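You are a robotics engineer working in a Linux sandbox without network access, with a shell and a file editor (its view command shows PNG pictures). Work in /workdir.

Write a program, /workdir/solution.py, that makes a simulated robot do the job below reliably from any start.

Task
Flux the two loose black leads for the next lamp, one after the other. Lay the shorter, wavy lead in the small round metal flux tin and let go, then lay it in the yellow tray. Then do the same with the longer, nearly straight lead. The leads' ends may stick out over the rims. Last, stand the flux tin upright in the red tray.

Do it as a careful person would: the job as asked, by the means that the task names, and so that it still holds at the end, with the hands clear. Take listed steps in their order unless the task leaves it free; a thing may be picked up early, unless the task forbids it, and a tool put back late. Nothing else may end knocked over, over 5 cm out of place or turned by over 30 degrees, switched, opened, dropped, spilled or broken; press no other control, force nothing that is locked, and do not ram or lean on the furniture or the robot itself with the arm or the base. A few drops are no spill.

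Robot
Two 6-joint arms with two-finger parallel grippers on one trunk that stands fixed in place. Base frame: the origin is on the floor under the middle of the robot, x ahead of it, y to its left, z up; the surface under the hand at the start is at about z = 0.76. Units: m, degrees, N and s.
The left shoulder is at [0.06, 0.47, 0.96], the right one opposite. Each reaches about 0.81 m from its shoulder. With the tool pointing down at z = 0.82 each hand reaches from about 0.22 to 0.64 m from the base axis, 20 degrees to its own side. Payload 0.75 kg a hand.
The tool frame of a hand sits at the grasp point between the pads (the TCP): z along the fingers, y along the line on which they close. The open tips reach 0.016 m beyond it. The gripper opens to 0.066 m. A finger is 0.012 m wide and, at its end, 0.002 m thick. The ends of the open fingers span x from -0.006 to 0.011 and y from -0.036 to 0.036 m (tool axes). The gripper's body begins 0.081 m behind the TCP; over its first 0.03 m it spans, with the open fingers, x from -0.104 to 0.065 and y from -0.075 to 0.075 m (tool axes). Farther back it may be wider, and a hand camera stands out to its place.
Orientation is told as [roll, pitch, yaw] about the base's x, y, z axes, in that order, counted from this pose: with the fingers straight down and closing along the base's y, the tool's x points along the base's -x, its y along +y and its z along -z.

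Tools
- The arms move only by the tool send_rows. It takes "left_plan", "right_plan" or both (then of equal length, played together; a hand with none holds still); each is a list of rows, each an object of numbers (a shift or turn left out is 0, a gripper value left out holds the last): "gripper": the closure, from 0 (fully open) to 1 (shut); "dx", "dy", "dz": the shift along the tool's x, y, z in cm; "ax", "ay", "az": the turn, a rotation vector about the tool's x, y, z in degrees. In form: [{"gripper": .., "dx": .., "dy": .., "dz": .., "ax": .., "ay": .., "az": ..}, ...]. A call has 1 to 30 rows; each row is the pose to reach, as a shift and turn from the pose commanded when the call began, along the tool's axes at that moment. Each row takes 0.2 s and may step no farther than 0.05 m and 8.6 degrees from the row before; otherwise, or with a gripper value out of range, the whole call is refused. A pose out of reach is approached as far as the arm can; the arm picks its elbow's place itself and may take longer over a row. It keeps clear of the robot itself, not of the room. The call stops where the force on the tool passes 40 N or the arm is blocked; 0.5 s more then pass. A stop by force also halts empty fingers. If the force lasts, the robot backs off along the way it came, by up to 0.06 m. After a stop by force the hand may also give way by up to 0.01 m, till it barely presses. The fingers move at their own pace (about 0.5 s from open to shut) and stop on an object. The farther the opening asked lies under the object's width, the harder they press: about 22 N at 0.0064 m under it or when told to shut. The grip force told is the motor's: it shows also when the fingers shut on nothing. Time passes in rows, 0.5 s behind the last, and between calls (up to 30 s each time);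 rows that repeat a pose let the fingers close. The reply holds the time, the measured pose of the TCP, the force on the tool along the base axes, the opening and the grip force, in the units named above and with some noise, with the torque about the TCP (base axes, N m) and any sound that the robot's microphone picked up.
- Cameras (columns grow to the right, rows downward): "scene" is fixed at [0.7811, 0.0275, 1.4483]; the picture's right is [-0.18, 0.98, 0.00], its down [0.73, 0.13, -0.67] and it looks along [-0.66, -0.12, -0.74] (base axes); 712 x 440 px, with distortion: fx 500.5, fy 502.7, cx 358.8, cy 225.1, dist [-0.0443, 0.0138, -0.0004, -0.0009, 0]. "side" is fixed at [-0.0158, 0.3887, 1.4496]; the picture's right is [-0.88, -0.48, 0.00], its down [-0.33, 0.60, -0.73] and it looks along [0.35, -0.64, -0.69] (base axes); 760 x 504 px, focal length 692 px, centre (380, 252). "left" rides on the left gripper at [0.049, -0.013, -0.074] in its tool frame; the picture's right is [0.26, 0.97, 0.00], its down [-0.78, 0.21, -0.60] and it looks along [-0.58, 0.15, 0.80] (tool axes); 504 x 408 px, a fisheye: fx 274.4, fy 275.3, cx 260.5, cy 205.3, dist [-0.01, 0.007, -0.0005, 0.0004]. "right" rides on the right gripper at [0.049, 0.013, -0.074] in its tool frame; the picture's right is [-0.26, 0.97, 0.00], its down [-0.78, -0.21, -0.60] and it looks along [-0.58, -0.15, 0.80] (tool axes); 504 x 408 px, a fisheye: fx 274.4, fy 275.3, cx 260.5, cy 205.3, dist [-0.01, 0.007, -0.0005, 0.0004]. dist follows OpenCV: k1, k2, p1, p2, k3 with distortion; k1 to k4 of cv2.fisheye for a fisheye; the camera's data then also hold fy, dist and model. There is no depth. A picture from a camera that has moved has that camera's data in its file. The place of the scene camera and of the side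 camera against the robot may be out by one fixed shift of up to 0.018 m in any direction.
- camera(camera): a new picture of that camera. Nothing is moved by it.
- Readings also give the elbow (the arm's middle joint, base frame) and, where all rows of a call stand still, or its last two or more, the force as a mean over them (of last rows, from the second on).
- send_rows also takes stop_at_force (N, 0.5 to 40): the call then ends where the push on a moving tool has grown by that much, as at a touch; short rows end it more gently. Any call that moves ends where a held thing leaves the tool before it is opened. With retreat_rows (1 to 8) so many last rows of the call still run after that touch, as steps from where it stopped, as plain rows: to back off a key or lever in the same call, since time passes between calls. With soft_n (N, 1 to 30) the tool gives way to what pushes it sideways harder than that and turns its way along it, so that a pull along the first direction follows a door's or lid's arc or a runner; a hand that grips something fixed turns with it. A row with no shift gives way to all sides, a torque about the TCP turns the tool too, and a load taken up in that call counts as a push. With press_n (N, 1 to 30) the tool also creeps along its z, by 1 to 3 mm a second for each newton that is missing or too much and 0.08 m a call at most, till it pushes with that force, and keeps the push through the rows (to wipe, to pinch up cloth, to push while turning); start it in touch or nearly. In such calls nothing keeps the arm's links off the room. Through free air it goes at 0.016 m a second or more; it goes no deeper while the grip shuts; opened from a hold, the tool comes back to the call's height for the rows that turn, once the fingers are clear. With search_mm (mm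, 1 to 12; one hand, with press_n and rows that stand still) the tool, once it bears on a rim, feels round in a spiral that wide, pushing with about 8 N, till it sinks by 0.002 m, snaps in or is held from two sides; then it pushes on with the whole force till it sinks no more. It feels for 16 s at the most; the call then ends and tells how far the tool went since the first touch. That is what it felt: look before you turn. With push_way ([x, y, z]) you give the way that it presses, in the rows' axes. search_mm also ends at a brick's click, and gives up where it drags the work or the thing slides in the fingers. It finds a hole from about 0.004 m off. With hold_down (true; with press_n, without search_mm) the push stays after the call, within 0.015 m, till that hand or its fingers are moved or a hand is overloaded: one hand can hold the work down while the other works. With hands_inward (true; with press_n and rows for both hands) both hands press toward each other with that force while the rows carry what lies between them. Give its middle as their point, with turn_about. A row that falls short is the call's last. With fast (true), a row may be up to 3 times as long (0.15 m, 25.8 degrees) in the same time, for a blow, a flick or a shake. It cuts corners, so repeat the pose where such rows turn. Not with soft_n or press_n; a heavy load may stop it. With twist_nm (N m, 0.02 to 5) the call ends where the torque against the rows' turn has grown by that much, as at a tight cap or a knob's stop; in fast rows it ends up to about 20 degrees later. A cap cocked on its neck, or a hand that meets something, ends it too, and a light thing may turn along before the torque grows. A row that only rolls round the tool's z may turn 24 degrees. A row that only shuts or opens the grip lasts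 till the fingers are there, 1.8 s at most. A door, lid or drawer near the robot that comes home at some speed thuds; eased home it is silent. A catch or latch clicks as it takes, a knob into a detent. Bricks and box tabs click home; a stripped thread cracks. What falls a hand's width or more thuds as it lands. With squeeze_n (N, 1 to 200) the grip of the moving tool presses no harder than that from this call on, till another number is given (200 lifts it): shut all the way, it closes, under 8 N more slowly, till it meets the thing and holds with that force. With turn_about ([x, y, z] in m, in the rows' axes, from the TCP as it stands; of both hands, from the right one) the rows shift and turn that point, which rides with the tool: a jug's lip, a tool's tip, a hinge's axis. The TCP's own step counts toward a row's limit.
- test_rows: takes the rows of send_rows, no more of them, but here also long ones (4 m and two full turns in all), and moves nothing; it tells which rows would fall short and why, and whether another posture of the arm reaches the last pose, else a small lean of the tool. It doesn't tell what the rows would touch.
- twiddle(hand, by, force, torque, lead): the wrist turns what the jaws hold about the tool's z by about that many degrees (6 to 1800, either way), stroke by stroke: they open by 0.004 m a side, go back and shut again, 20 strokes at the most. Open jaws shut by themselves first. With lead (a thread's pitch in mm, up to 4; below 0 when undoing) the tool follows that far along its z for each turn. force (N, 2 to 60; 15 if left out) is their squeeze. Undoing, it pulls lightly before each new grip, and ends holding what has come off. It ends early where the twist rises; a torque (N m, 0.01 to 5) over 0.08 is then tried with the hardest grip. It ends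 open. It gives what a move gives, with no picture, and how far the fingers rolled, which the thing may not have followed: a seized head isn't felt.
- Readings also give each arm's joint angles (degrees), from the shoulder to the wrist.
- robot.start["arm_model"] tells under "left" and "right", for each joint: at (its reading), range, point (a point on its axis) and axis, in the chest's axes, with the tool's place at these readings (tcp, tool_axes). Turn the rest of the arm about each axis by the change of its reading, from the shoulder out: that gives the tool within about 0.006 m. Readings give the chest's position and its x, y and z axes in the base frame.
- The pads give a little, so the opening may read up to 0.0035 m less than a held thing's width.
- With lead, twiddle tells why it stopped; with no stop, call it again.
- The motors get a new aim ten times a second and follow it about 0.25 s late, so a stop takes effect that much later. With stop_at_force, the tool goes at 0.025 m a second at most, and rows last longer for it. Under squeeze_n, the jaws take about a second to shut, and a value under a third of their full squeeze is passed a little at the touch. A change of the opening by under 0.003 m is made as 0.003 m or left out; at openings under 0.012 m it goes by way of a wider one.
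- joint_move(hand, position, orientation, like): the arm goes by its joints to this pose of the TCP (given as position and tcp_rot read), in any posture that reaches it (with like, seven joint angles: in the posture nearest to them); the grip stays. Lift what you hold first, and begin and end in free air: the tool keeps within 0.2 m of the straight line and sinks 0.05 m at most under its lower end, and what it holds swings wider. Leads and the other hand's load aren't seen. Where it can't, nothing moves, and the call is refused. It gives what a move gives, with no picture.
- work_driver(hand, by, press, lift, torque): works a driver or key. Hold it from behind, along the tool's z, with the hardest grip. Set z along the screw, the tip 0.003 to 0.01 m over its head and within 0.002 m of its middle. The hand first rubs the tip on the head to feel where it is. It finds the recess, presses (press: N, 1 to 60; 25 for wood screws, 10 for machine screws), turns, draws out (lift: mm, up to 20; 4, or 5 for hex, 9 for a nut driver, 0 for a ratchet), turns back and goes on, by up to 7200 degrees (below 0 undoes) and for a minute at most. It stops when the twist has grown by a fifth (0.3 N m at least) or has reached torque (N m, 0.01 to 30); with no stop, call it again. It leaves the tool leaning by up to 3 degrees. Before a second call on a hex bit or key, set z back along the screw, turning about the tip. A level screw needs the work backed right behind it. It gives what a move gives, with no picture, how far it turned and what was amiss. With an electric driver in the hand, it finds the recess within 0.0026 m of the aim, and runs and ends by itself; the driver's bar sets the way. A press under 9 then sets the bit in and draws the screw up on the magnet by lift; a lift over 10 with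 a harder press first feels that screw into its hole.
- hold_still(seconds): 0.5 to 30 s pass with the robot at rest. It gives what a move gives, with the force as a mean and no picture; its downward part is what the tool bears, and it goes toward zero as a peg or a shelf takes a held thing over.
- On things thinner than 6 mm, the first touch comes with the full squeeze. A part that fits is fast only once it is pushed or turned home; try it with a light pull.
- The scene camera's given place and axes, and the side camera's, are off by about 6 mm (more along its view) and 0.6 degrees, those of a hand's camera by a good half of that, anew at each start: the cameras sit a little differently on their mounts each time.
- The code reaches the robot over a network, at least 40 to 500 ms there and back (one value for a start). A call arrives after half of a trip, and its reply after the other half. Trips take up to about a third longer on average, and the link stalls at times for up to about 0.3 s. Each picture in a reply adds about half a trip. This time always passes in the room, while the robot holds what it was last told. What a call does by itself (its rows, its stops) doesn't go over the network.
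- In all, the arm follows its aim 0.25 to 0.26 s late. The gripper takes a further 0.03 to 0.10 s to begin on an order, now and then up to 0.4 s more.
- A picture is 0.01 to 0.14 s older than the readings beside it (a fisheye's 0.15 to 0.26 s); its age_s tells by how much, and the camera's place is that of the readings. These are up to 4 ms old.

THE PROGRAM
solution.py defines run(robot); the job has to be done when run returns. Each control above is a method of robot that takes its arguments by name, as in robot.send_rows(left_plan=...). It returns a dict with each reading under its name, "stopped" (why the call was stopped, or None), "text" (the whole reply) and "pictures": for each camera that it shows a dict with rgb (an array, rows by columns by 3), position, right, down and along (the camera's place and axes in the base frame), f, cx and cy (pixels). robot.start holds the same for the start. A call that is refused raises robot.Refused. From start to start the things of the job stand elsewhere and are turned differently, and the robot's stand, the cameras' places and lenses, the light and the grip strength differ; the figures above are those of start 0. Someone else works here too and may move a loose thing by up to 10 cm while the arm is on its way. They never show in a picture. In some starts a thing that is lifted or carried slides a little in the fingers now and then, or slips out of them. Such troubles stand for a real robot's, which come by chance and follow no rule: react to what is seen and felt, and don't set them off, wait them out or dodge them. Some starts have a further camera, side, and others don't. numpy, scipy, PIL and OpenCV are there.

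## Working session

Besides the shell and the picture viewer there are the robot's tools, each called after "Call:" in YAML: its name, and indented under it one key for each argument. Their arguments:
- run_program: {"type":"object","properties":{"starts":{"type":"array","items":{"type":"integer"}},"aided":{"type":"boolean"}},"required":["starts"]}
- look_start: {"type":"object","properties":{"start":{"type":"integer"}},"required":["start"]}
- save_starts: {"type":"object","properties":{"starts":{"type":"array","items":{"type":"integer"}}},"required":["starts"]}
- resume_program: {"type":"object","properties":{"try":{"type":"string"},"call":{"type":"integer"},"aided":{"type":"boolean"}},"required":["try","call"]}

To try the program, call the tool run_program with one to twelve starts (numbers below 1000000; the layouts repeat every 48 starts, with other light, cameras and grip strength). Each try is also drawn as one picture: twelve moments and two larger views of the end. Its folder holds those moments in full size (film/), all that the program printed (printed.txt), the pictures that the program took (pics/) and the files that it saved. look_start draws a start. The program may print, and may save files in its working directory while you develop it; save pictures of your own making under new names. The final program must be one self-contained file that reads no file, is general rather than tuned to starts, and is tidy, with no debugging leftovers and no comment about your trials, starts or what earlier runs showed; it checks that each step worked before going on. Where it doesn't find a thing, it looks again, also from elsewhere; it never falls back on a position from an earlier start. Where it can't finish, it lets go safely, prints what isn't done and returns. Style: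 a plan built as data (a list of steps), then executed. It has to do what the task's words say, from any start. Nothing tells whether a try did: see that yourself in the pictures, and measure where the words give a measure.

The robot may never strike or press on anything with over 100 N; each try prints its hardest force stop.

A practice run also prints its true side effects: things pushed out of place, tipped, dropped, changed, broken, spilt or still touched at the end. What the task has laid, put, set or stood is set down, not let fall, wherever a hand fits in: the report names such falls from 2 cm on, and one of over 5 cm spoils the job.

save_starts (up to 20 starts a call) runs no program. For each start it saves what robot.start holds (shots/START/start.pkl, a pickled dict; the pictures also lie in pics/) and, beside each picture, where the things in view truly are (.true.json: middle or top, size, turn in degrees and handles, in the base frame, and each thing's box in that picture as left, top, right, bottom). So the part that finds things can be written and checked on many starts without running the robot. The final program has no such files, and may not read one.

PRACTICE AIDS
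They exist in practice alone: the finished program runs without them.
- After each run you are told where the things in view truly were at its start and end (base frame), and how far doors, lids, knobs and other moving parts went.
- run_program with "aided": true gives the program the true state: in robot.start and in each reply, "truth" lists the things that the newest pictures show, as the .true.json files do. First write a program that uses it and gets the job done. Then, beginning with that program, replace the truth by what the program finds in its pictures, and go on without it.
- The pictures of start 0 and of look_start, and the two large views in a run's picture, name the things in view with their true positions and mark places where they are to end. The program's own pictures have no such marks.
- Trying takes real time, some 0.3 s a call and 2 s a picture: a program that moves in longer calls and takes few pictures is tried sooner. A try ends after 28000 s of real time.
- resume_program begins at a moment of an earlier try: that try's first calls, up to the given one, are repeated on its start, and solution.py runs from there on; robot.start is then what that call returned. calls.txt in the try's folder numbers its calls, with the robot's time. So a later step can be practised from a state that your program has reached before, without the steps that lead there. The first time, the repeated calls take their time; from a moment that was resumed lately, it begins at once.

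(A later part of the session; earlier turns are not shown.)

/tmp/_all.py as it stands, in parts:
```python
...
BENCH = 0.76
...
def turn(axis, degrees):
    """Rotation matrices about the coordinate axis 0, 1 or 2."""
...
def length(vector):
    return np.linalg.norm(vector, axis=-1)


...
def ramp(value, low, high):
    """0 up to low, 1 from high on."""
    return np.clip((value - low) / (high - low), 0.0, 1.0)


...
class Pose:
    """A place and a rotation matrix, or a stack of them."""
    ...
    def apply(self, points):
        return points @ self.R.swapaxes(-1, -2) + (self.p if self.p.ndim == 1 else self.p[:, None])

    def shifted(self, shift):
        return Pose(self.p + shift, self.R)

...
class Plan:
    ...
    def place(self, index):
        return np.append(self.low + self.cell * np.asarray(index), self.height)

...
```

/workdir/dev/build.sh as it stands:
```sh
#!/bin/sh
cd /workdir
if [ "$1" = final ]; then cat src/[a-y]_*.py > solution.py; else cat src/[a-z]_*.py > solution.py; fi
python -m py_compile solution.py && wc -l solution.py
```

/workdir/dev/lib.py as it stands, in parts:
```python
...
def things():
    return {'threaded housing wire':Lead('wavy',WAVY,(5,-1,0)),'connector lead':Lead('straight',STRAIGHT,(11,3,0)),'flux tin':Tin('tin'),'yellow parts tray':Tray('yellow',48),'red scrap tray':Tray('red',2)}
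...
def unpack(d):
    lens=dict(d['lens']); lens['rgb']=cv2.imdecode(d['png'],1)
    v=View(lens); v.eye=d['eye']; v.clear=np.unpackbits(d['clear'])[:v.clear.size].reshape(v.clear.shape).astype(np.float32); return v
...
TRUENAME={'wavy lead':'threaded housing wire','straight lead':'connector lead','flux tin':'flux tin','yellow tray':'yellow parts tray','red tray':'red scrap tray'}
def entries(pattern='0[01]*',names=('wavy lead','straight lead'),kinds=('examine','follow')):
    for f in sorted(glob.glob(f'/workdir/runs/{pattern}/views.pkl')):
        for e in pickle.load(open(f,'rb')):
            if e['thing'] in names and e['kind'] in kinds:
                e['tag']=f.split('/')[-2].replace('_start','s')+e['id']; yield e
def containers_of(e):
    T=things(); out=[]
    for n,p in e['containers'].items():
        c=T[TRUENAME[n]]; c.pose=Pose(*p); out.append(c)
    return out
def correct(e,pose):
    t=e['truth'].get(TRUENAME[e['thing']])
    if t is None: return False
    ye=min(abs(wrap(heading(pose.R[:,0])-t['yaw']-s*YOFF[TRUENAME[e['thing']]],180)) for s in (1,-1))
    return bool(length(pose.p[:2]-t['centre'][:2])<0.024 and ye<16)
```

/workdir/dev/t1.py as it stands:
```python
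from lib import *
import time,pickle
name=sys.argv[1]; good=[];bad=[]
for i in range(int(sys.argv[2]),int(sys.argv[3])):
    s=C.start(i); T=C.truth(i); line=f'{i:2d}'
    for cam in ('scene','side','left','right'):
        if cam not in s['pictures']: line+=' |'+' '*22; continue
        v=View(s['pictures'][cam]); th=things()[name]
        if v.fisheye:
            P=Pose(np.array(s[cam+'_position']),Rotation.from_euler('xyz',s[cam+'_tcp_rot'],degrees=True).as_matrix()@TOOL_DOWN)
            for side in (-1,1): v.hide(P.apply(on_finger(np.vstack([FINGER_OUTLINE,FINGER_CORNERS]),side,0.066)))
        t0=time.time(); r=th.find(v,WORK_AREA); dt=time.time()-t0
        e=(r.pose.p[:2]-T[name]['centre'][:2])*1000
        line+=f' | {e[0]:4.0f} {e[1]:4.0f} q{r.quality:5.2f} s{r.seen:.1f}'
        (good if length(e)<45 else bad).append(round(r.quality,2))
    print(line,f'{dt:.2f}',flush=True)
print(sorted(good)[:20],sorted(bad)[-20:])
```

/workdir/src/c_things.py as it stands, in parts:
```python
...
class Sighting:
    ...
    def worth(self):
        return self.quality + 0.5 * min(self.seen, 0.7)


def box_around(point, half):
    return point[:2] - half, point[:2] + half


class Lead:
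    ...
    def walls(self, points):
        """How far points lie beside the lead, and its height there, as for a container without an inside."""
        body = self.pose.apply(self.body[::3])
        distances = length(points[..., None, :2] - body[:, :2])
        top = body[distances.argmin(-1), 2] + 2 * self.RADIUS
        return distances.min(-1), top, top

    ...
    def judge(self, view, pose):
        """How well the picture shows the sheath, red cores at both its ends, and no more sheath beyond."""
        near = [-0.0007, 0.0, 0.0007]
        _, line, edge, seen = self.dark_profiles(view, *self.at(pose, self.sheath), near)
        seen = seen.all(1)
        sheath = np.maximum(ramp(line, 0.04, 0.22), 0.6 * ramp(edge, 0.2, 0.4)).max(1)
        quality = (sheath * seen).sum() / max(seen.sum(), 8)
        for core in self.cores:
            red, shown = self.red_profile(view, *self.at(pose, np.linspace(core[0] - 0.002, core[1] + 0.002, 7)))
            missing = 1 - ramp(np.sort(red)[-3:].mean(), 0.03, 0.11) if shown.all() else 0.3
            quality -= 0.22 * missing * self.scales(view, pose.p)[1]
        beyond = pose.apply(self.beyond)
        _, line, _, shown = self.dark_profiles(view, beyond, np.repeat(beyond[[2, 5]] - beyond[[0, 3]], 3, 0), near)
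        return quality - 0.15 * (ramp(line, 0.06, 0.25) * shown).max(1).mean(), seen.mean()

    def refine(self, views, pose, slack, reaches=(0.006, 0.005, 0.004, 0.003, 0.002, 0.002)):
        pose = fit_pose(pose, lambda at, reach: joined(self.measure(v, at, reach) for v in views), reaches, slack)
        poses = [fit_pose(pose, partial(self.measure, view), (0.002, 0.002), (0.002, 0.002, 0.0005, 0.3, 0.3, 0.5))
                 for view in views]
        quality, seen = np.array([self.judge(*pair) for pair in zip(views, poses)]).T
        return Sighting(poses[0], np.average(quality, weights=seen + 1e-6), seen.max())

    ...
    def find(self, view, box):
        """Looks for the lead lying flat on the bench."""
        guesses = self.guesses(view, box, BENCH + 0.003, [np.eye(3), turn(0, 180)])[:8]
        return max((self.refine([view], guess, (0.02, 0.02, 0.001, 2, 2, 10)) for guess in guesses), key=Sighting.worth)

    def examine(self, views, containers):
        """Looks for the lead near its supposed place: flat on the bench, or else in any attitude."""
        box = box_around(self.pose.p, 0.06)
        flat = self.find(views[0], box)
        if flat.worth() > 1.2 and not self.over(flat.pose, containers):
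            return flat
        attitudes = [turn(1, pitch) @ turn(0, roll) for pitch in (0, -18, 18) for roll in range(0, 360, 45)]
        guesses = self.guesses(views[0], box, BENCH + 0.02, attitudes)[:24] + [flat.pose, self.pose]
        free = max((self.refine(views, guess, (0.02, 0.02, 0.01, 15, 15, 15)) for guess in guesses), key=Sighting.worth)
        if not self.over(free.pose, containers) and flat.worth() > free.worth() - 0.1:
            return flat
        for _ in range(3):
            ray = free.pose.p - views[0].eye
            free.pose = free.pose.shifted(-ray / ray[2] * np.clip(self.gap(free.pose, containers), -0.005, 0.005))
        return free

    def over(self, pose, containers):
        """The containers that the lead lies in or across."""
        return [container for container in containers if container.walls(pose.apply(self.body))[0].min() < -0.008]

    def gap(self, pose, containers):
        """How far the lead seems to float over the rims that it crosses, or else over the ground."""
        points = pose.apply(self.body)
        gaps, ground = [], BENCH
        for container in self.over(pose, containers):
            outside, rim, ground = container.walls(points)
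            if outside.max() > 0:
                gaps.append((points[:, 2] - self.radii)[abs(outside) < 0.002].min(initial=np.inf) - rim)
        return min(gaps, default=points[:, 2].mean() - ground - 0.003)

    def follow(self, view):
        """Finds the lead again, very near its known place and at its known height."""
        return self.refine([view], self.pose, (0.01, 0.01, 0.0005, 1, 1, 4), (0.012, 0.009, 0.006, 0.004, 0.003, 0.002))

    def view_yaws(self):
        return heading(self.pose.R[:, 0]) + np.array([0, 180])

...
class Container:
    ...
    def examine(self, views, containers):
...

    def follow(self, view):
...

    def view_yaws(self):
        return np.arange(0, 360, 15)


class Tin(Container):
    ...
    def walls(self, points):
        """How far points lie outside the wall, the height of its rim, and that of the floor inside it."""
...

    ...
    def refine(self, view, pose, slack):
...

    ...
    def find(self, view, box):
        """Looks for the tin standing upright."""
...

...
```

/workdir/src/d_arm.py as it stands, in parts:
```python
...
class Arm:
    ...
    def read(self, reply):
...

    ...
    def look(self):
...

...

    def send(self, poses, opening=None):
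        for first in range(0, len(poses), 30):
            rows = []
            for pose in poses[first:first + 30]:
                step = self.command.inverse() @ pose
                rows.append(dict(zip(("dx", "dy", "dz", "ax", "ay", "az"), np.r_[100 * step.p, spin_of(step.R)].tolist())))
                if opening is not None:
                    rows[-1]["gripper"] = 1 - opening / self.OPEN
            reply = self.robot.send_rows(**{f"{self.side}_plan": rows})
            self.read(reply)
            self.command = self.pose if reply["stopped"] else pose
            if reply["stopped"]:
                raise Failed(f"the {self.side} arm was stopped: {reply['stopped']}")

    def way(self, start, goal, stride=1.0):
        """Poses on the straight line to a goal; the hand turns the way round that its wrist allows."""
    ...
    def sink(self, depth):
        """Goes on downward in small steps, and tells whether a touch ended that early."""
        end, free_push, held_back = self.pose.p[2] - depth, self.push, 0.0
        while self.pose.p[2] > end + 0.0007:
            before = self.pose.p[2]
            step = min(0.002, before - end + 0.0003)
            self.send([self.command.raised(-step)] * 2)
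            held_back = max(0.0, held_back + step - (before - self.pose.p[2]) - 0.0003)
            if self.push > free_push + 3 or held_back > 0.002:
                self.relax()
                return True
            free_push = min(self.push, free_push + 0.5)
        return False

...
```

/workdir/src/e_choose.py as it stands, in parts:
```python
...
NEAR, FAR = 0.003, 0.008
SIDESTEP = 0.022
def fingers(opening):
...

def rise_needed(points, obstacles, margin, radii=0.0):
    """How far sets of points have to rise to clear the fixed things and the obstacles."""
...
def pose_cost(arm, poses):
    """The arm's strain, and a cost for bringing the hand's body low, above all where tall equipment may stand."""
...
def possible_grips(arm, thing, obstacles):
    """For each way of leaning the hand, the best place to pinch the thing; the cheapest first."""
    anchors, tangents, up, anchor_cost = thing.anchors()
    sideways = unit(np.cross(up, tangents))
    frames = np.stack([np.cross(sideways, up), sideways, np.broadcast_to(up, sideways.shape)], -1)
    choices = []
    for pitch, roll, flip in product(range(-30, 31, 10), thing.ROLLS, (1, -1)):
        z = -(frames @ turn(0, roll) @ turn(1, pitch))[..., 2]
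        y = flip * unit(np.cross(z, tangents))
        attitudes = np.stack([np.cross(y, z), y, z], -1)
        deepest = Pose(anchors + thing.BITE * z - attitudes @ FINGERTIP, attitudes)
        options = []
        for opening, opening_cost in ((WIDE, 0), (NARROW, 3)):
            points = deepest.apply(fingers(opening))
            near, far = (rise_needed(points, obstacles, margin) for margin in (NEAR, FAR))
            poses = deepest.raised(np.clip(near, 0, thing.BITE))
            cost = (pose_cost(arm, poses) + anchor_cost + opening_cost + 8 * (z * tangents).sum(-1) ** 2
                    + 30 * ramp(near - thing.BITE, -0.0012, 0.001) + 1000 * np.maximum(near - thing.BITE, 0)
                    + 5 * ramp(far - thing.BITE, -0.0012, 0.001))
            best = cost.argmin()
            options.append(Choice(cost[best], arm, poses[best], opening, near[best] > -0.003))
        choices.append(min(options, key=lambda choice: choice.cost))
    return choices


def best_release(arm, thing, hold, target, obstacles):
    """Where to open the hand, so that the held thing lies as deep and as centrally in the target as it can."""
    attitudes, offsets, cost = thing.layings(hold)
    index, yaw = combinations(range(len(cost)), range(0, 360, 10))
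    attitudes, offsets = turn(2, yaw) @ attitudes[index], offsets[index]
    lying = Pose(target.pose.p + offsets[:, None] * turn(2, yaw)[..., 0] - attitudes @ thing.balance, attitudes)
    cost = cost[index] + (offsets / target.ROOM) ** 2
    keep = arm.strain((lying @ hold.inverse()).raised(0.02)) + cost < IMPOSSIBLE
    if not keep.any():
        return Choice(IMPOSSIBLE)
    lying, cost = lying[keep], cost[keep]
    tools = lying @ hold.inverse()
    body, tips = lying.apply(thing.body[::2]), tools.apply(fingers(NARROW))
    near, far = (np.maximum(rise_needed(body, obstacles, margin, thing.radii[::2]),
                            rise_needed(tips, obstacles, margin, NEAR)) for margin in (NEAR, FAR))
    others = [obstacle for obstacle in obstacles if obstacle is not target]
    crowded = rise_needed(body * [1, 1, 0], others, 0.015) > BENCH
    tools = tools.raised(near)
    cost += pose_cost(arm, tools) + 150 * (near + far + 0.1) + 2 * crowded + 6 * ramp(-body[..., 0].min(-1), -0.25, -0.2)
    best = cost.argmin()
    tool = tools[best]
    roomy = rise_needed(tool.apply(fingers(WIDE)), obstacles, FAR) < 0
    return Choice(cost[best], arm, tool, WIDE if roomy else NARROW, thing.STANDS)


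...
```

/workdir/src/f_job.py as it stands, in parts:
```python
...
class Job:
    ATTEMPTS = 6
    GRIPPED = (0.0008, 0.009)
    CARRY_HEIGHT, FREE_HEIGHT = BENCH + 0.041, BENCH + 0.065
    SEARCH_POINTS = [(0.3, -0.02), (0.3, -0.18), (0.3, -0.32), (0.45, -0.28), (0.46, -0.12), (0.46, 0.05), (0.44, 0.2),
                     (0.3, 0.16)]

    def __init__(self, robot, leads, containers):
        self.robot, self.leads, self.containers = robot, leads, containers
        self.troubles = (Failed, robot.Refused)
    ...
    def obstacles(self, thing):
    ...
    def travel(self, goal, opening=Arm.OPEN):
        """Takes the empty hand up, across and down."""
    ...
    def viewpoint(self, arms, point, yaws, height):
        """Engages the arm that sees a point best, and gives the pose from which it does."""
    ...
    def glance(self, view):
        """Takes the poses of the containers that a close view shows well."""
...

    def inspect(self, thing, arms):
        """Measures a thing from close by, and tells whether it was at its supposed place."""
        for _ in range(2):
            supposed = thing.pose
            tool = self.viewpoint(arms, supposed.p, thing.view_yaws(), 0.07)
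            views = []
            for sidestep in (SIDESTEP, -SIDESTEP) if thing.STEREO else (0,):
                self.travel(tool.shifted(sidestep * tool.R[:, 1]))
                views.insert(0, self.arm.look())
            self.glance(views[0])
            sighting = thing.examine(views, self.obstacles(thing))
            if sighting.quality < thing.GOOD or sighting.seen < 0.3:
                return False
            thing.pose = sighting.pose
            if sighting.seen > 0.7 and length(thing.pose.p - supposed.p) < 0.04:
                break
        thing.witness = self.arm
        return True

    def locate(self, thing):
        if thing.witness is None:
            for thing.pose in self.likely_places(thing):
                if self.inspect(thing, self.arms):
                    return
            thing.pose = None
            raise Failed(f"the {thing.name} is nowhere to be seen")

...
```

```bash
cd /workdir && python - <<'EOF'
p='src/c_things.py'; s=open(p).read()
a=s.index("    def examine(self, views, containers):\n        \"\"\"Looks for the lead near"); b=s.index("    def follow(self, view):\n        \"\"\"Finds the lead again")
s=s[:a]+'''    def examine(self, views, containers):
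        """Looks for the lead near its supposed place: flat on the bench, or in any attitude in or on a container."""
        box = box_around(self.pose.p, 0.06)
        flat = self.find(views[0], box)
        if flat.worth() > 1.2 and self.room(flat.pose, containers) > 0.006:
            return flat
        attitudes = [turn(1, pitch) @ turn(0, roll) for pitch in (0, -18, 18) for roll in range(0, 360, 45)]
        guesses = self.guesses(views[0], box, BENCH + 0.02, attitudes)[:24] + [flat.pose, self.pose]
        free = max((self.refine(views, guess, (0.02, 0.02, 0.01, 15, 15, 15)) for guess in guesses), key=Sighting.worth)
        if self.room(free.pose, containers) > -0.01 and not self.rim_gaps(free.pose, containers):
            return flat
        for _ in range(3):
            gap, ray = min(self.rim_gaps(free.pose, containers), default=0), free.pose.p - views[0].eye
            free.pose = free.pose.shifted(-ray / ray[2] * np.clip(gap, -0.005, 0.005))
        return free

    def room(self, pose, containers):
        """How far the lead keeps outside the containers."""
        return min((container.walls(pose.apply(self.body))[0].min() for container in containers), default=np.inf)

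    def rim_gaps(self, pose, containers):
        """How far the lead seems to float over the rims, at its points that lie on one."""
        points, gaps = pose.apply(self.body), []
        for container in containers:
            outside, rim, _ = container.walls(points)
            over = points[:, 2] - self.radii - rim
            gaps += list(over[(abs(outside) < 0.0035) & (over > -0.016)])
        return gaps

'''+s[b:]
open(p,'w').write(s)

p='src/d_arm.py'; s=open(p).read()
s=s.replace('''    def send(self, poses, opening=None):
        for first in range(0, len(poses), 30):''','''    def send(self, aims, opening=None):
        poses = [pose for start, aim in zip([self.command, *aims], aims) for pose in self.way(start, aim, 1.65) or [aim]]
        for first in range(0, len(poses), 30):''')
s=s.replace("if self.push > free_push + 3 or held_back > 0.002:","if self.push > free_push + 4.5 or held_back > 0.0035:")
open(p,'w').write(s)

p='src/e_choose.py'; s=open(p).read()
s=s.replace('''            points = deepest.apply(fingers(opening))
            near, far = (rise_needed(points, obstacles, margin) for margin in (NEAR, FAR))
''','''            points = deepest.apply(np.vstack([fingers(opening), fingers(opening / 2), fingers(0.0)]))
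            floor, near, far = (rise_needed(points, obstacles, margin) for margin in (0.0, NEAR, FAR))
''')
s=s.replace("opening, near[best] > -0.003))","opening, floor[best] > -0.002))")
s=s.replace('''    cost += pose_cost(arm, tools) + 150 * (near + far + 0.1) + 2 * crowded + 6 * ramp(-body[..., 0].min(-1), -0.25, -0.2)
''','''    cost += (pose_cost(arm, tools) + 150 * (near + far + 0.1) + 5 * ramp(near, -0.008, -0.002) + 2 * crowded
             + 6 * ramp(-body[..., 0].min(-1), -0.25, -0.2))
''')
open(p,'w').write(s)

p='src/f_job.py'; s=open(p).read()
a=s.index("    def inspect(self, thing, arms):"); b=s.index("    def locate(self")
s=s[:a]+'''    def inspect(self, thing, arms):
        """Measures a thing from close by, and tells whether it was at or near its supposed place."""
        for _ in range(3):
            supposed = thing.pose
            tool = self.viewpoint(arms, supposed.p, thing.view_yaws(), 0.07)
            views = []
            for sidestep in (SIDESTEP, -SIDESTEP) if thing.STEREO else (0,):
                self.travel(tool.shifted(sidestep * tool.R[:, 1]))
                views.insert(0, self.arm.look())
            self.glance(views[0])
            sighting = thing.examine(views, self.obstacles(thing))
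            if sighting.quality < thing.GOOD or sighting.seen < 0.3:
                break
            thing.pose = sighting.pose
            if sighting.seen > 0.6 and length(thing.pose.p - supposed.p) < 0.04:
                thing.witness = self.arm
                return True
        return False

'''+s[b:]
s=s.replace("ATTEMPTS = 6","ATTEMPTS = 8")
open(p,'w').write(s)
EOF
cd dev && cat > t13.py <<'EOF'
from lib import *
T=things()
part=int(sys.argv[1]); pat=sys.argv[2] if len(sys.argv)>2 else '0[01]*'
for n,e in enumerate(entries(pat,kinds=('examine',))):
    if n%2!=part: continue
    th=T[TRUENAME[e['thing']]]; th.pose=Pose(*e['before']); views=[unpack(v) for v in e['views']]; cs=containers_of(e)
    s=th.examine(views,cs); ok=correct(e,s.pose); acc=s.quality>=th.GOOD and s.seen>0.3
    rpy=Rotation.from_matrix(s.pose.R).as_euler('xyz',degrees=True); dz=(s.pose.p[2]-e['after'][0][2])*1000
    if ok!=acc or (ok and (abs(dz)>3 or s.quality<0.85)):
        print(f"{e['tag']:10s} {e['thing'][0]} ok{int(ok)} q{s.quality:.2f} s{s.seen:.1f} z{s.pose.p[2]*1000-760:3.0f} dz{dz:3.0f} r{rpy[0]:4.0f} p{rpy[1]:3.0f}",flush=True)
EOF
(python t13.py 0 > /tmp/a.txt & python t13.py 1 > /tmp/b.txt; wait); cat /tmp/a.txt /tmp/b.txt | sort
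(python t1.py 'threaded housing wire' 0 34 > /tmp/a.txt & python t1.py 'connector lead' 0 34 > /tmp/b.txt; wait); cat /tmp/a.txt; tail -1 /tmp/b.txt
```

```text
007s0v14   s ok1 q0.93 s1.0 z 30 dz  8 r -68 p -5
010s0v18   s ok1 q0.96 s1.0 z 31 dz  8 r -97 p -7
010s0v22   s ok1 q0.93 s1.0 z 35 dz  4 r -90 p  5
010s10v04  w ok1 q0.82 s1.0 z  3 dz  0 r  -0 p  1
010s10v05  w ok1 q0.77 s1.0 z  3 dz  0 r  -0 p  0
010s10v11  w ok0 q0.85 s1.0 z 30 dz  2 r -83 p-20
010s10v13  w ok0 q0.77 s1.0 z 30 dz  2 r  92 p 21
010s10v14  w ok0 q0.78 s1.0 z 30 dz  2 r  92 p 19
010s10v17  w ok1 q0.79 s1.0 z  3 dz  5 r   0 p -1
010s10v18  w ok0 q0.85 s1.0 z 27 dz -9 r -72 p-15
010s10v19  w ok0 q0.75 s1.0 z 30 dz  2 r  85 p 16
010s10v27  w ok1 q0.76 s1.0 z  3 dz -2 r  -0 p  1
010s10v28  w ok0 q0.83 s1.0 z 30 dz  1 r -72 p-29
010s10v29  w ok0 q0.78 s1.0 z 31 dz -4 r  85 p 20
010s10v32  w ok1 q0.76 s1.0 z  3 dz  1 r  -0 p  0
010s10v33  w ok0 q0.82 s1.0 z 12 dz-22 r-100 p -0
010s10v34  w ok0 q0.76 s1.0 z 28 dz  0 r -80 p-22
010s10v35  w ok0 q0.73 s1.0 z 29 dz  3 r -79 p-21
010s10v39  s ok0 q0.83 s0.6 z  3 dz  0 r-180 p  0
010s10v55  w ok0 q0.83 s0.8 z 32 dz -5 r-122 p-19
010s29v20  s ok1 q0.98 s1.0 z 24 dz  4 r -64 p-11
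010s3v12   s ok1 q0.89 s1.0 z 23 dz 21 r 120 p  1
010s3v19   s ok1 q0.98 s1.0 z 22 dz 20 r  98 p  3
010s3v21   s ok1 q0.96 s1.0 z 22 dz 20 r  94 p -2
010s3v23   s ok1 q0.95 s1.0 z 22 dz 20 r  97 p  4
010s3v28   s ok1 q0.97 s1.0 z 21 dz 20 r  85 p -0
010s3v30   s ok1 q0.99 s1.0 z 21 dz 17 r 114 p  1
 0 |   -5   11 q 1.00 s1.0 |    7    6 q 1.00 s1.0 |  -13    7 q 0.98 s1.0 |   -8   15 q 1.00 s1.0 0.36
 1 |  -28    2 q 0.91 s1.0 |  -13    5 q 0.99 s1.0 |  254  195 q 0.53 s0.3 |  241 -530 q 0.83 s0.2 0.35
 2 |   11   -0 q 0.74 s1.0 |   12    9 q 1.00 s1.0 |   -3    4 q 0.99 s1.0 |  184 -558 q 0.82 s0.8 0.34
 3 |    7   -9 q 0.93 s1.0 |   -5   -9 q 0.97 s1.0 |  -13   -3 q 0.93 s0.5 |   -7   -5 q 0.94 s0.5 0.34
 4 |   15   -5 q 1.00 s1.0 |    5   -2 q 0.73 s1.0 |   -4  -18 q 0.94 s0.3 |   -6 -251 q 0.87 s0.4 0.35
 5 |  -29   -3 q 1.00 s1.0 |  -11    0 q 1.00 s1.0 |  188  181 q 0.31 s0.6 |  360 -481 q 0.65 s0.7 0.36
 6 |    6  -17 q 1.00 s1.0 |   -2  -16 q 0.99 s1.0 |   19   21 q 0.85 s1.0 |  103   -3 q 0.84 s0.4 0.35
 7 |   -5    6 q 1.00 s1.0 |  -13   -2 q 1.00 s1.0 |    1    7 q 0.96 s1.0 |  -23 -340 q 0.66 s0.4 0.36
 8 |   -3   -1 q 0.98 s1.0 |  -17    4 q 1.00 s1.0 |   -3    2 q 0.90 s1.0 |  -14    4 q 0.96 s1.0 0.39
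 9 |  -10  -18 q 1.00 s1.0 |   -8  -13 q 1.00 s1.0 |    1   -6 q 0.96 s1.0 |  -79 -354 q 0.75 s0.2 0.39
10 |    3    6 q 0.91 s1.0 |   13    5 q 0.96 s1.0 |  215 -312 q 0.67 s0.5 |    2 -139 q 0.58 s0.6 0.41
11 |   -9   11 q 1.00 s1.0 |   -6    6 q 0.97 s1.0 |    3   -2 q 0.98 s1.0 |  231 -489 q 0.77 s0.3 0.38
12 |  -15   17 q 1.00 s1.0 |  -13   13 q 1.00 s1.0 |  116 -282 q 0.83 s0.2 |  288 -553 q 0.95 s0.5 0.38
13 |   16    3 q 1.00 s1.0 |    7    9 q 1.00 s1.0 |   -3    6 q 0.94 s0.9 |   21  -20 q 0.89 s1.0 0.37
14 |  -18    9 q 1.00 s1.0 |  -12    5 q 1.00 s1.0 |  -11    2 q 0.99 s1.0 |   -1    5 q 0.96 s0.7 0.37
15 |    0  -14 q 1.00 s1.0 |    2   -5 q 1.00 s1.0 |    5    5 q 0.89 s1.0 |   13   25 q 0.96 s0.8 0.39
16 |  -13    9 q 1.00 s1.0 |   -1   27 q 1.00 s1.0 |  -12   -8 q 1.00 s1.0 |   -8  -19 q 0.95 s0.3 0.37
17 |    8   16 q 0.97 s1.0 |    3   16 q 0.98 s1.0 |   16  -16 q 0.96 s1.0 |  -41 -229 q 0.59 s0.4 0.38
18 |   -8   -2 q 1.00 s1.0 |    5  -11 q 1.00 s1.0 |  134 -244 q 0.96 s0.4 |  255  179 q 0.81 s0.2 0.39
19 |  -15    3 q 0.99 s1.0 |   -2   -7 q 0.94 s1.0 |   48 -240 q 0.92 s0.4 |  -12  -31 q 0.96 s1.0 0.39
20 |   15    3 q 1.00 s1.0 |    7   -9 q 1.00 s1.0 |   12   -6 q 0.92 s1.0 |   -3  -13 q 1.00 s1.0 0.37
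21 |    1  -17 q 1.00 s1.0 |    3  -15 q 1.00 s1.0 |  -14  -11 q 0.99 s1.0 |  -32  -22 q 0.90 s0.5 0.38
22 |   -6  -21 q 1.00 s1.0 |   -3  -11 q 1.00 s1.0 |  -24   -2 q 0.98 s1.0 |  -63 -378 q 0.94 s0.3 0.38
23 |    1   -3 q 1.00 s1.0 |   12   -4 q 1.00 s1.0 |    1    5 q 0.99 s1.0 |    8   10 q 0.96 s0.9 0.38
24 |   -1  -14 q 1.00 s1.0 |  -11  -11 q 1.00 s1.0 |   -1  -10 q 0.93 s0.9 |   10 -370 q 0.93 s0.3 0.38
25 |    4   13 q 1.00 s1.0 |   -2    5 q 1.00 s1.0 |   -8  -19 q 0.91 s1.0 |  -95 -454 q 0.73 s0.4 0.38
26 |  169   86 q 0.70 s1.0 |   10  -15 q 0.86 s1.0 |   11    1 q 0.95 s1.0 |   27    1 q 0.96 s0.6 0.39
27 |   10   -9 q 0.88 s1.0 |   -5  -14 q 1.00 s1.0 |    0    7 q 0.94 s1.0 |  -16   23 q 0.95 s0.8 0.39
28 |   -2   -9 q 1.00 s1.0 |   -4   -6 q 1.00 s1.0 |  -23   -1 q 0.95 s1.0 |   -7   15 q 1.00 s1.0 0.40
29 |   -3    4 q 0.95 s1.0 |    1   12 q 0.98 s1.0 |  -43  175 q 0.72 s0.3 |   46 -258 q 0.76 s0.3 0.37
30 |  -19   11 q 0.99 s1.0 |  -14   19 q 1.00 s1.0 |   12   11 q 0.94 s1.0 |  187 -545 q 0.53 s0.5 0.37
31 |   -9    8 q 0.87 s1.0 |   -2    2 q 0.98 s1.0 |  378  -56 q 0.53 s0.5 |  227 -398 q 0.80 s0.3 0.38
32 |    9   14 q 0.98 s1.0 |    2   13 q 0.96 s1.0 |    2   -5 q 0.93 s0.4 |   44 -341 q 0.91 s0.2 0.37
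33 |   -4  -10 q 1.00 s1.0 |   16    5 q 1.00 s1.0 |   10   13 q 0.94 s0.7 |  -28 -468 q 0.42 s0.7 0.35
[np.float64(0.73), np.float64(0.74), np.float64(0.85), np.float64(0.86), np.float64(0.87), np.float64(0.88), np.float64(0.89), np.float64(0.89), np.float64(0.9), np.float64(0.9), np.float64(0.91), np.float64(0.91), np.float64(0.91), np.float64(0.92), np.float64(0.93), np.float64(0.93), np.float64(0.93), np.float64(0.93), np.float64(0.94), np.float64(0.94)] [np.float64(0.67), np.float64(0.7), np.float64(0.72), np.float64(0.73), np.float64(0.75), np.float64(0.76), np.float64(0.77), np.float64(0.8), np.float64(0.81), np.float64(0.82), np.float64(0.83), np.float64(0.83), np.float64(0.84), np.float64(0.87), np.float64(0.91), np.float64(0.92), np.float64(0.93), np.float64(0.94), np.float64(0.95), np.float64(0.96)]
[np.float64(0.75), np.float64(0.83), np.float64(0.92), np.float64(0.92), np.float64(0.92), np.float64(0.92), np.float64(0.94), np.float64(0.94), np.float64(0.94), np.float64(0.94), np.float64(0.94), np.float64(0.94), np.float64(0.94), np.float64(0.95), np.float64(0.95), np.float64(0.96), np.float64(0.96), np.float64(0.96), np.float64(0.96), np.float64(0.96)] [np.float64(0.67), np.float64(0.67), np.float64(0.69), np.float64(0.69), np.float64(0.7), np.float64(0.71), np.float64(0.71), np.float64(0.74), np.float64(0.74), np.float64(0.74), np.float64(0.75), np.float64(0.75), np.float64(0.79), np.float64(0.8), np.float64(0.8), np.float64(0.81), np.float64(0.83), np.float64(0.88), np.float64(0.96), np.float64(0.97)]
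```

```bash
cd /workdir && sed -i 's/if shown.all() else 0.3$/if shown.all() else 0.55/' src/c_things.py && cd dev && (python t4.py 0 17 > /tmp/a.txt & python t4.py 17 34 > /tmp/b.txt; wait); cat /tmp/a.txt /tmp/b.txt; cd .. && sh dev/build.sh
```

```text
 0 | l  1.3+22.4  0> 0 o22 z26 | l  1.3+12.5  0> 9 o22 z14 | r  0.3+21.5  0> 0 o22 z26 | l  1.6+14.9 12> 1 o22 z22 | r  0.3+20.2  8> 8 o22 z26 15.6
 1 | r  2.4+22.4 10> 9 o22 z27 | r  1.6+13.0  7>11 o22 z14 | r  6.1+22.8 10>10 o22 z29 | l  3.0+14.9 12> 1 o22 z22 | r  0.3+19.8  8> 8 o22 z26 16.1
 2 | l  1.4+22.6  7>12 o22 z27 | l  1.9+12.0 12> 2 o22 z14 | r  0.3+21.2  0> 0 o22 z26 | l  2.0+16.5 17>17 o22 z23 | r  0.3+19.9  8> 8 o22 z26 14.1
 3 | r  1.1+21.3  0> 0 o22 z26 | r  4.0+17.0 21>25 o22 z16 | r  1.6+21.3  0> 0 o22 z26 | r  3.7+22.8 21>25 o22 z24 | r  0.3+20.3  8> 8 o22 z26 13.1
 4 | r  1.4+21.4  0> 0 o22 z26 | l  1.9+12.3 12> 2 o22 z15 | r  0.7+21.2  0> 0 o22 z26 | l  1.9+16.6 17>17 o22 z23 | r  0.3+19.8  8> 8 o22 z26 13.9
 5 | l  2.2+21.8 12>12 o22 z27 | l  1.4+11.7 10> 0 o22 z14 | r  0.4+21.4  0> 0 o22 z26 | l  1.3+16.9 12>21 o22 z22 | r  0.3+19.8  8> 8 o22 z26 14.9
 6 | r  1.5+21.7  7> 2 o22 z28 | r  2.5+15.2  0>26 o22 z14 | r  0.2+21.0  0> 0 o22 z26 | r  0.9+18.2 10>24 o22 z22 | r  0.3+19.7  8> 8 o22 z26 13.0
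 7 | l  1.6+23.3  0> 0 o22 z26 | l  2.0+11.9 12> 3 o22 z14 | r  0.1+22.2  0> 0 o22 z26 | l  0.7+15.6  0>11 o22 z22 | r  0.3+19.9  8> 8 o22 z26 15.1
 8 | l  1.8+21.7 10> 9 o22 z27 | l  1.2+13.6 10>12 o22 z17 | r  0.3+21.0  0> 0 o22 z26 | l  0.4+16.6  7>16 o22 z22 | r  0.3+20.1  8> 8 o22 z26 13.6
 9 | l  1.6+22.2 12>14 o22 z27 | l  1.8+12.4 12> 2 o22 z14 | r  0.6+21.4  0> 0 o22 z26 | l  1.6+16.8 12>21 o22 z22 | r  0.3+19.8  8> 8 o22 z26 12.8
10 | l  2.0+21.9 12>12 o22 z27 | l  1.5+12.8 12> 3 o22 z15 | r  0.6+21.8  0>12 o22 z25 | l  1.8+16.3 12>12 o22 z23 | r  0.3+20.2  8> 8 o22 z26 12.5
11 | r  1.6+21.6  0> 0 o22 z26 | r  1.9+15.6 10>24 o22 z20 | r  1.2+21.6 10>10 o22 z26 | r  0.4+18.6  0>26 o22 z23 | r  0.4+19.8  8> 8 o22 z26 12.1
12 | l  2.2+23.3 10> 3 o22 z28 | l  2.0+13.2  7>16 o22 z16 | r  0.6+21.0  0> 0 o22 z26 | l  1.4+16.2  7>16 o22 z22 | r  0.3+20.0  8> 8 o22 z26 13.8
13 | l  1.6+22.6  7>14 o22 z27 | l  2.1+12.2 17> 6 o22 z15 | r  0.8+21.1  0> 0 o22 z26 | l  1.7+15.1 17>11 o22 z22 | r  0.3+19.8  8> 8 o22 z26 13.6
14 | l  1.4+23.0  7> 3 o22 z27 | l  1.7+11.9 10> 0 o22 z14 | r  0.3+22.5  0> 0 o22 z26 | l  0.9+15.1  7>11 o22 z22 | r  0.3+20.0  8> 8 o22 z26 15.3
15 | l  2.1+22.2 10>10 o22 z27 | l  1.7+13.8 12>12 o22 z16 | r  0.9+21.2  0> 0 o22 z26 | l  2.0+15.4 12>12 o22 z23 | r  0.3+20.3  8> 8 o22 z26 13.2
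16 | l  1.2+21.9  0> 0 o22 z26 | l  1.5+12.5  0> 9 o22 z14 | r  0.5+21.2  0> 0 o22 z26 | l  1.2+15.5  0>11 o22 z22 | r  0.3+20.3  8> 8 o22 z26 14.3
17 | l  1.5+22.0  0> 0 o22 z26 | l  1.5+12.5  0> 9 o22 z16 | r  0.5+21.4  0> 0 o22 z26 | l  1.0+15.4  7>11 o22 z22 | r  0.3+20.2  8> 8 o22 z26 13.6
18 | r  1.9+21.9  7> 3 o22 z28 | l  1.7+12.6 12> 3 o22 z13 | r  0.3+21.3  0> 0 o22 z26 | l  0.9+15.3  0>11 o22 z22 | r  0.3+19.8  8> 8 o22 z26 14.7
19 | r  2.6+21.7 10> 3 o22 z28 | l  2.9+15.9 10>24 o22 z15 | r  0.3+21.4  0> 0 o22 z26 | l  2.6+17.2 12>24 o22 z22 | r  0.3+20.2  8> 8 o22 z26 13.9
20 | l  1.4+21.7  0> 0 o22 z26 | l  1.4+12.5  0> 9 o22 z14 | r  0.1+21.4  0> 0 o22 z26 | l  0.9+15.6  0>11 o22 z22 | r  0.3+19.8  8> 8 o22 z26 14.3
21 | r  3.5+21.7 12>12 o22 z27 | l  4.8+13.7 30>12 o22 z16 | r  1.1+20.9  0> 0 o22 z26 | l  4.4+15.3 30>16 o22 z22 | r  0.3+20.3  8> 8 o22 z26 13.7
22 | l  1.7+22.5 12>14 o22 z26 | l  3.3+14.0 10>12 o22 z12 | r  4.4+20.9  0> 0 o22 z26 | l  1.6+18.2 17>26 o22 z23 | r  0.3+20.2  8> 8 o22 z26 13.3
23 | r  2.5+21.3  7> 7 o22 z27 | r  1.4+15.2  7>25 o22 z16 | r  2.0+21.4  0> 0 o22 z26 | r  0.6+18.6  0>26 o22 z22 | r  0.3+20.0  8> 8 o22 z26 13.3
24 | l  1.3+21.9  7>12 o22 z27 | l  1.2+13.1  7>12 o22 z16 | r  1.1+20.9  0> 0 o22 z26 | l  0.8+15.7  7>11 o22 z22 | r  0.3+20.0  8> 8 o22 z26 12.8
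25 | r  5.5+22.8 20>12 o22 z28 | l 13.3+13.6 31>20 o22 z12 | r  0.2+21.3  0> 0 o22 z26 | l 15.3+16.6 26> 9 o22 z20 | r  0.3+19.9  8> 8 o22 z26 11.6
26 | l  1.1+21.9  0> 0 o22 z26 | l  1.4+12.6  7> 6 o22 z16 | r  1.6+21.6  0> 0 o22 z26 | l  0.9+15.5  7>11 o22 z22 | r  0.3+19.8  8> 8 o22 z26 13.3
27 | l  1.0+21.7  0> 0 o22 z26 | l  1.4+12.7  7>11 o22 z14 | r  0.8+21.2  0> 0 o22 z26 | l  0.8+16.3  7>16 o22 z22 | r  0.3+20.2  8> 8 o22 z26 12.7
28 | l  1.7+22.5  7>12 o22 z27 | l  1.8+12.0 12> 2 o22 z14 | r  0.3+21.2  0> 0 o22 z26 | l  1.7+15.1 10> 1 o22 z22 | r  0.3+19.8  8> 8 o22 z26 15.4
29 | l  1.7+22.1  7>12 o22 z27 | l  2.5+12.4 20> 5 o22 z16 | r  0.3+21.1  0> 0 o22 z26 | l  2.0+16.8 17>17 o22 z23 | r  0.3+19.9  8> 8 o22 z26 15.0
30 | l  1.7+25.1 12>12 o22 z26 | l  1.9+12.4 12> 3 o22 z15 | r  1.0+23.4  0> 0 o22 z26 | l  1.4+17.2 10>21 o22 z22 | r  0.3+19.9  8> 8 o22 z26 12.3
31 | r  2.0+21.6  0> 0 o22 z26 | l  4.0+13.1 21>12 o22 z14 | r  0.8+21.3  0> 0 o22 z26 | r  3.4+18.5 20>25 o22 z24 | r  0.3+19.9  8> 8 o22 z26 13.9
32 | r  5.4+23.0 20> 8 o22 z28 | r  2.1+18.8 12>25 o22 z16 | r  0.1+21.0  0> 0 o22 z26 | r  0.9+26.3 10>35 o22 z25 | r  0.3+20.0  8> 8 o22 z26 11.3
33 | l  1.8+23.8  7>12 o22 z27 | l  2.1+11.8 12> 2 o22 z14 | r  0.4+21.5  0> 0 o22 z26 | l  2.0+14.7 12> 1 o22 z22 | r  0.3+19.8  8> 8 o22 z26 11.3
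1354 solution.py
```

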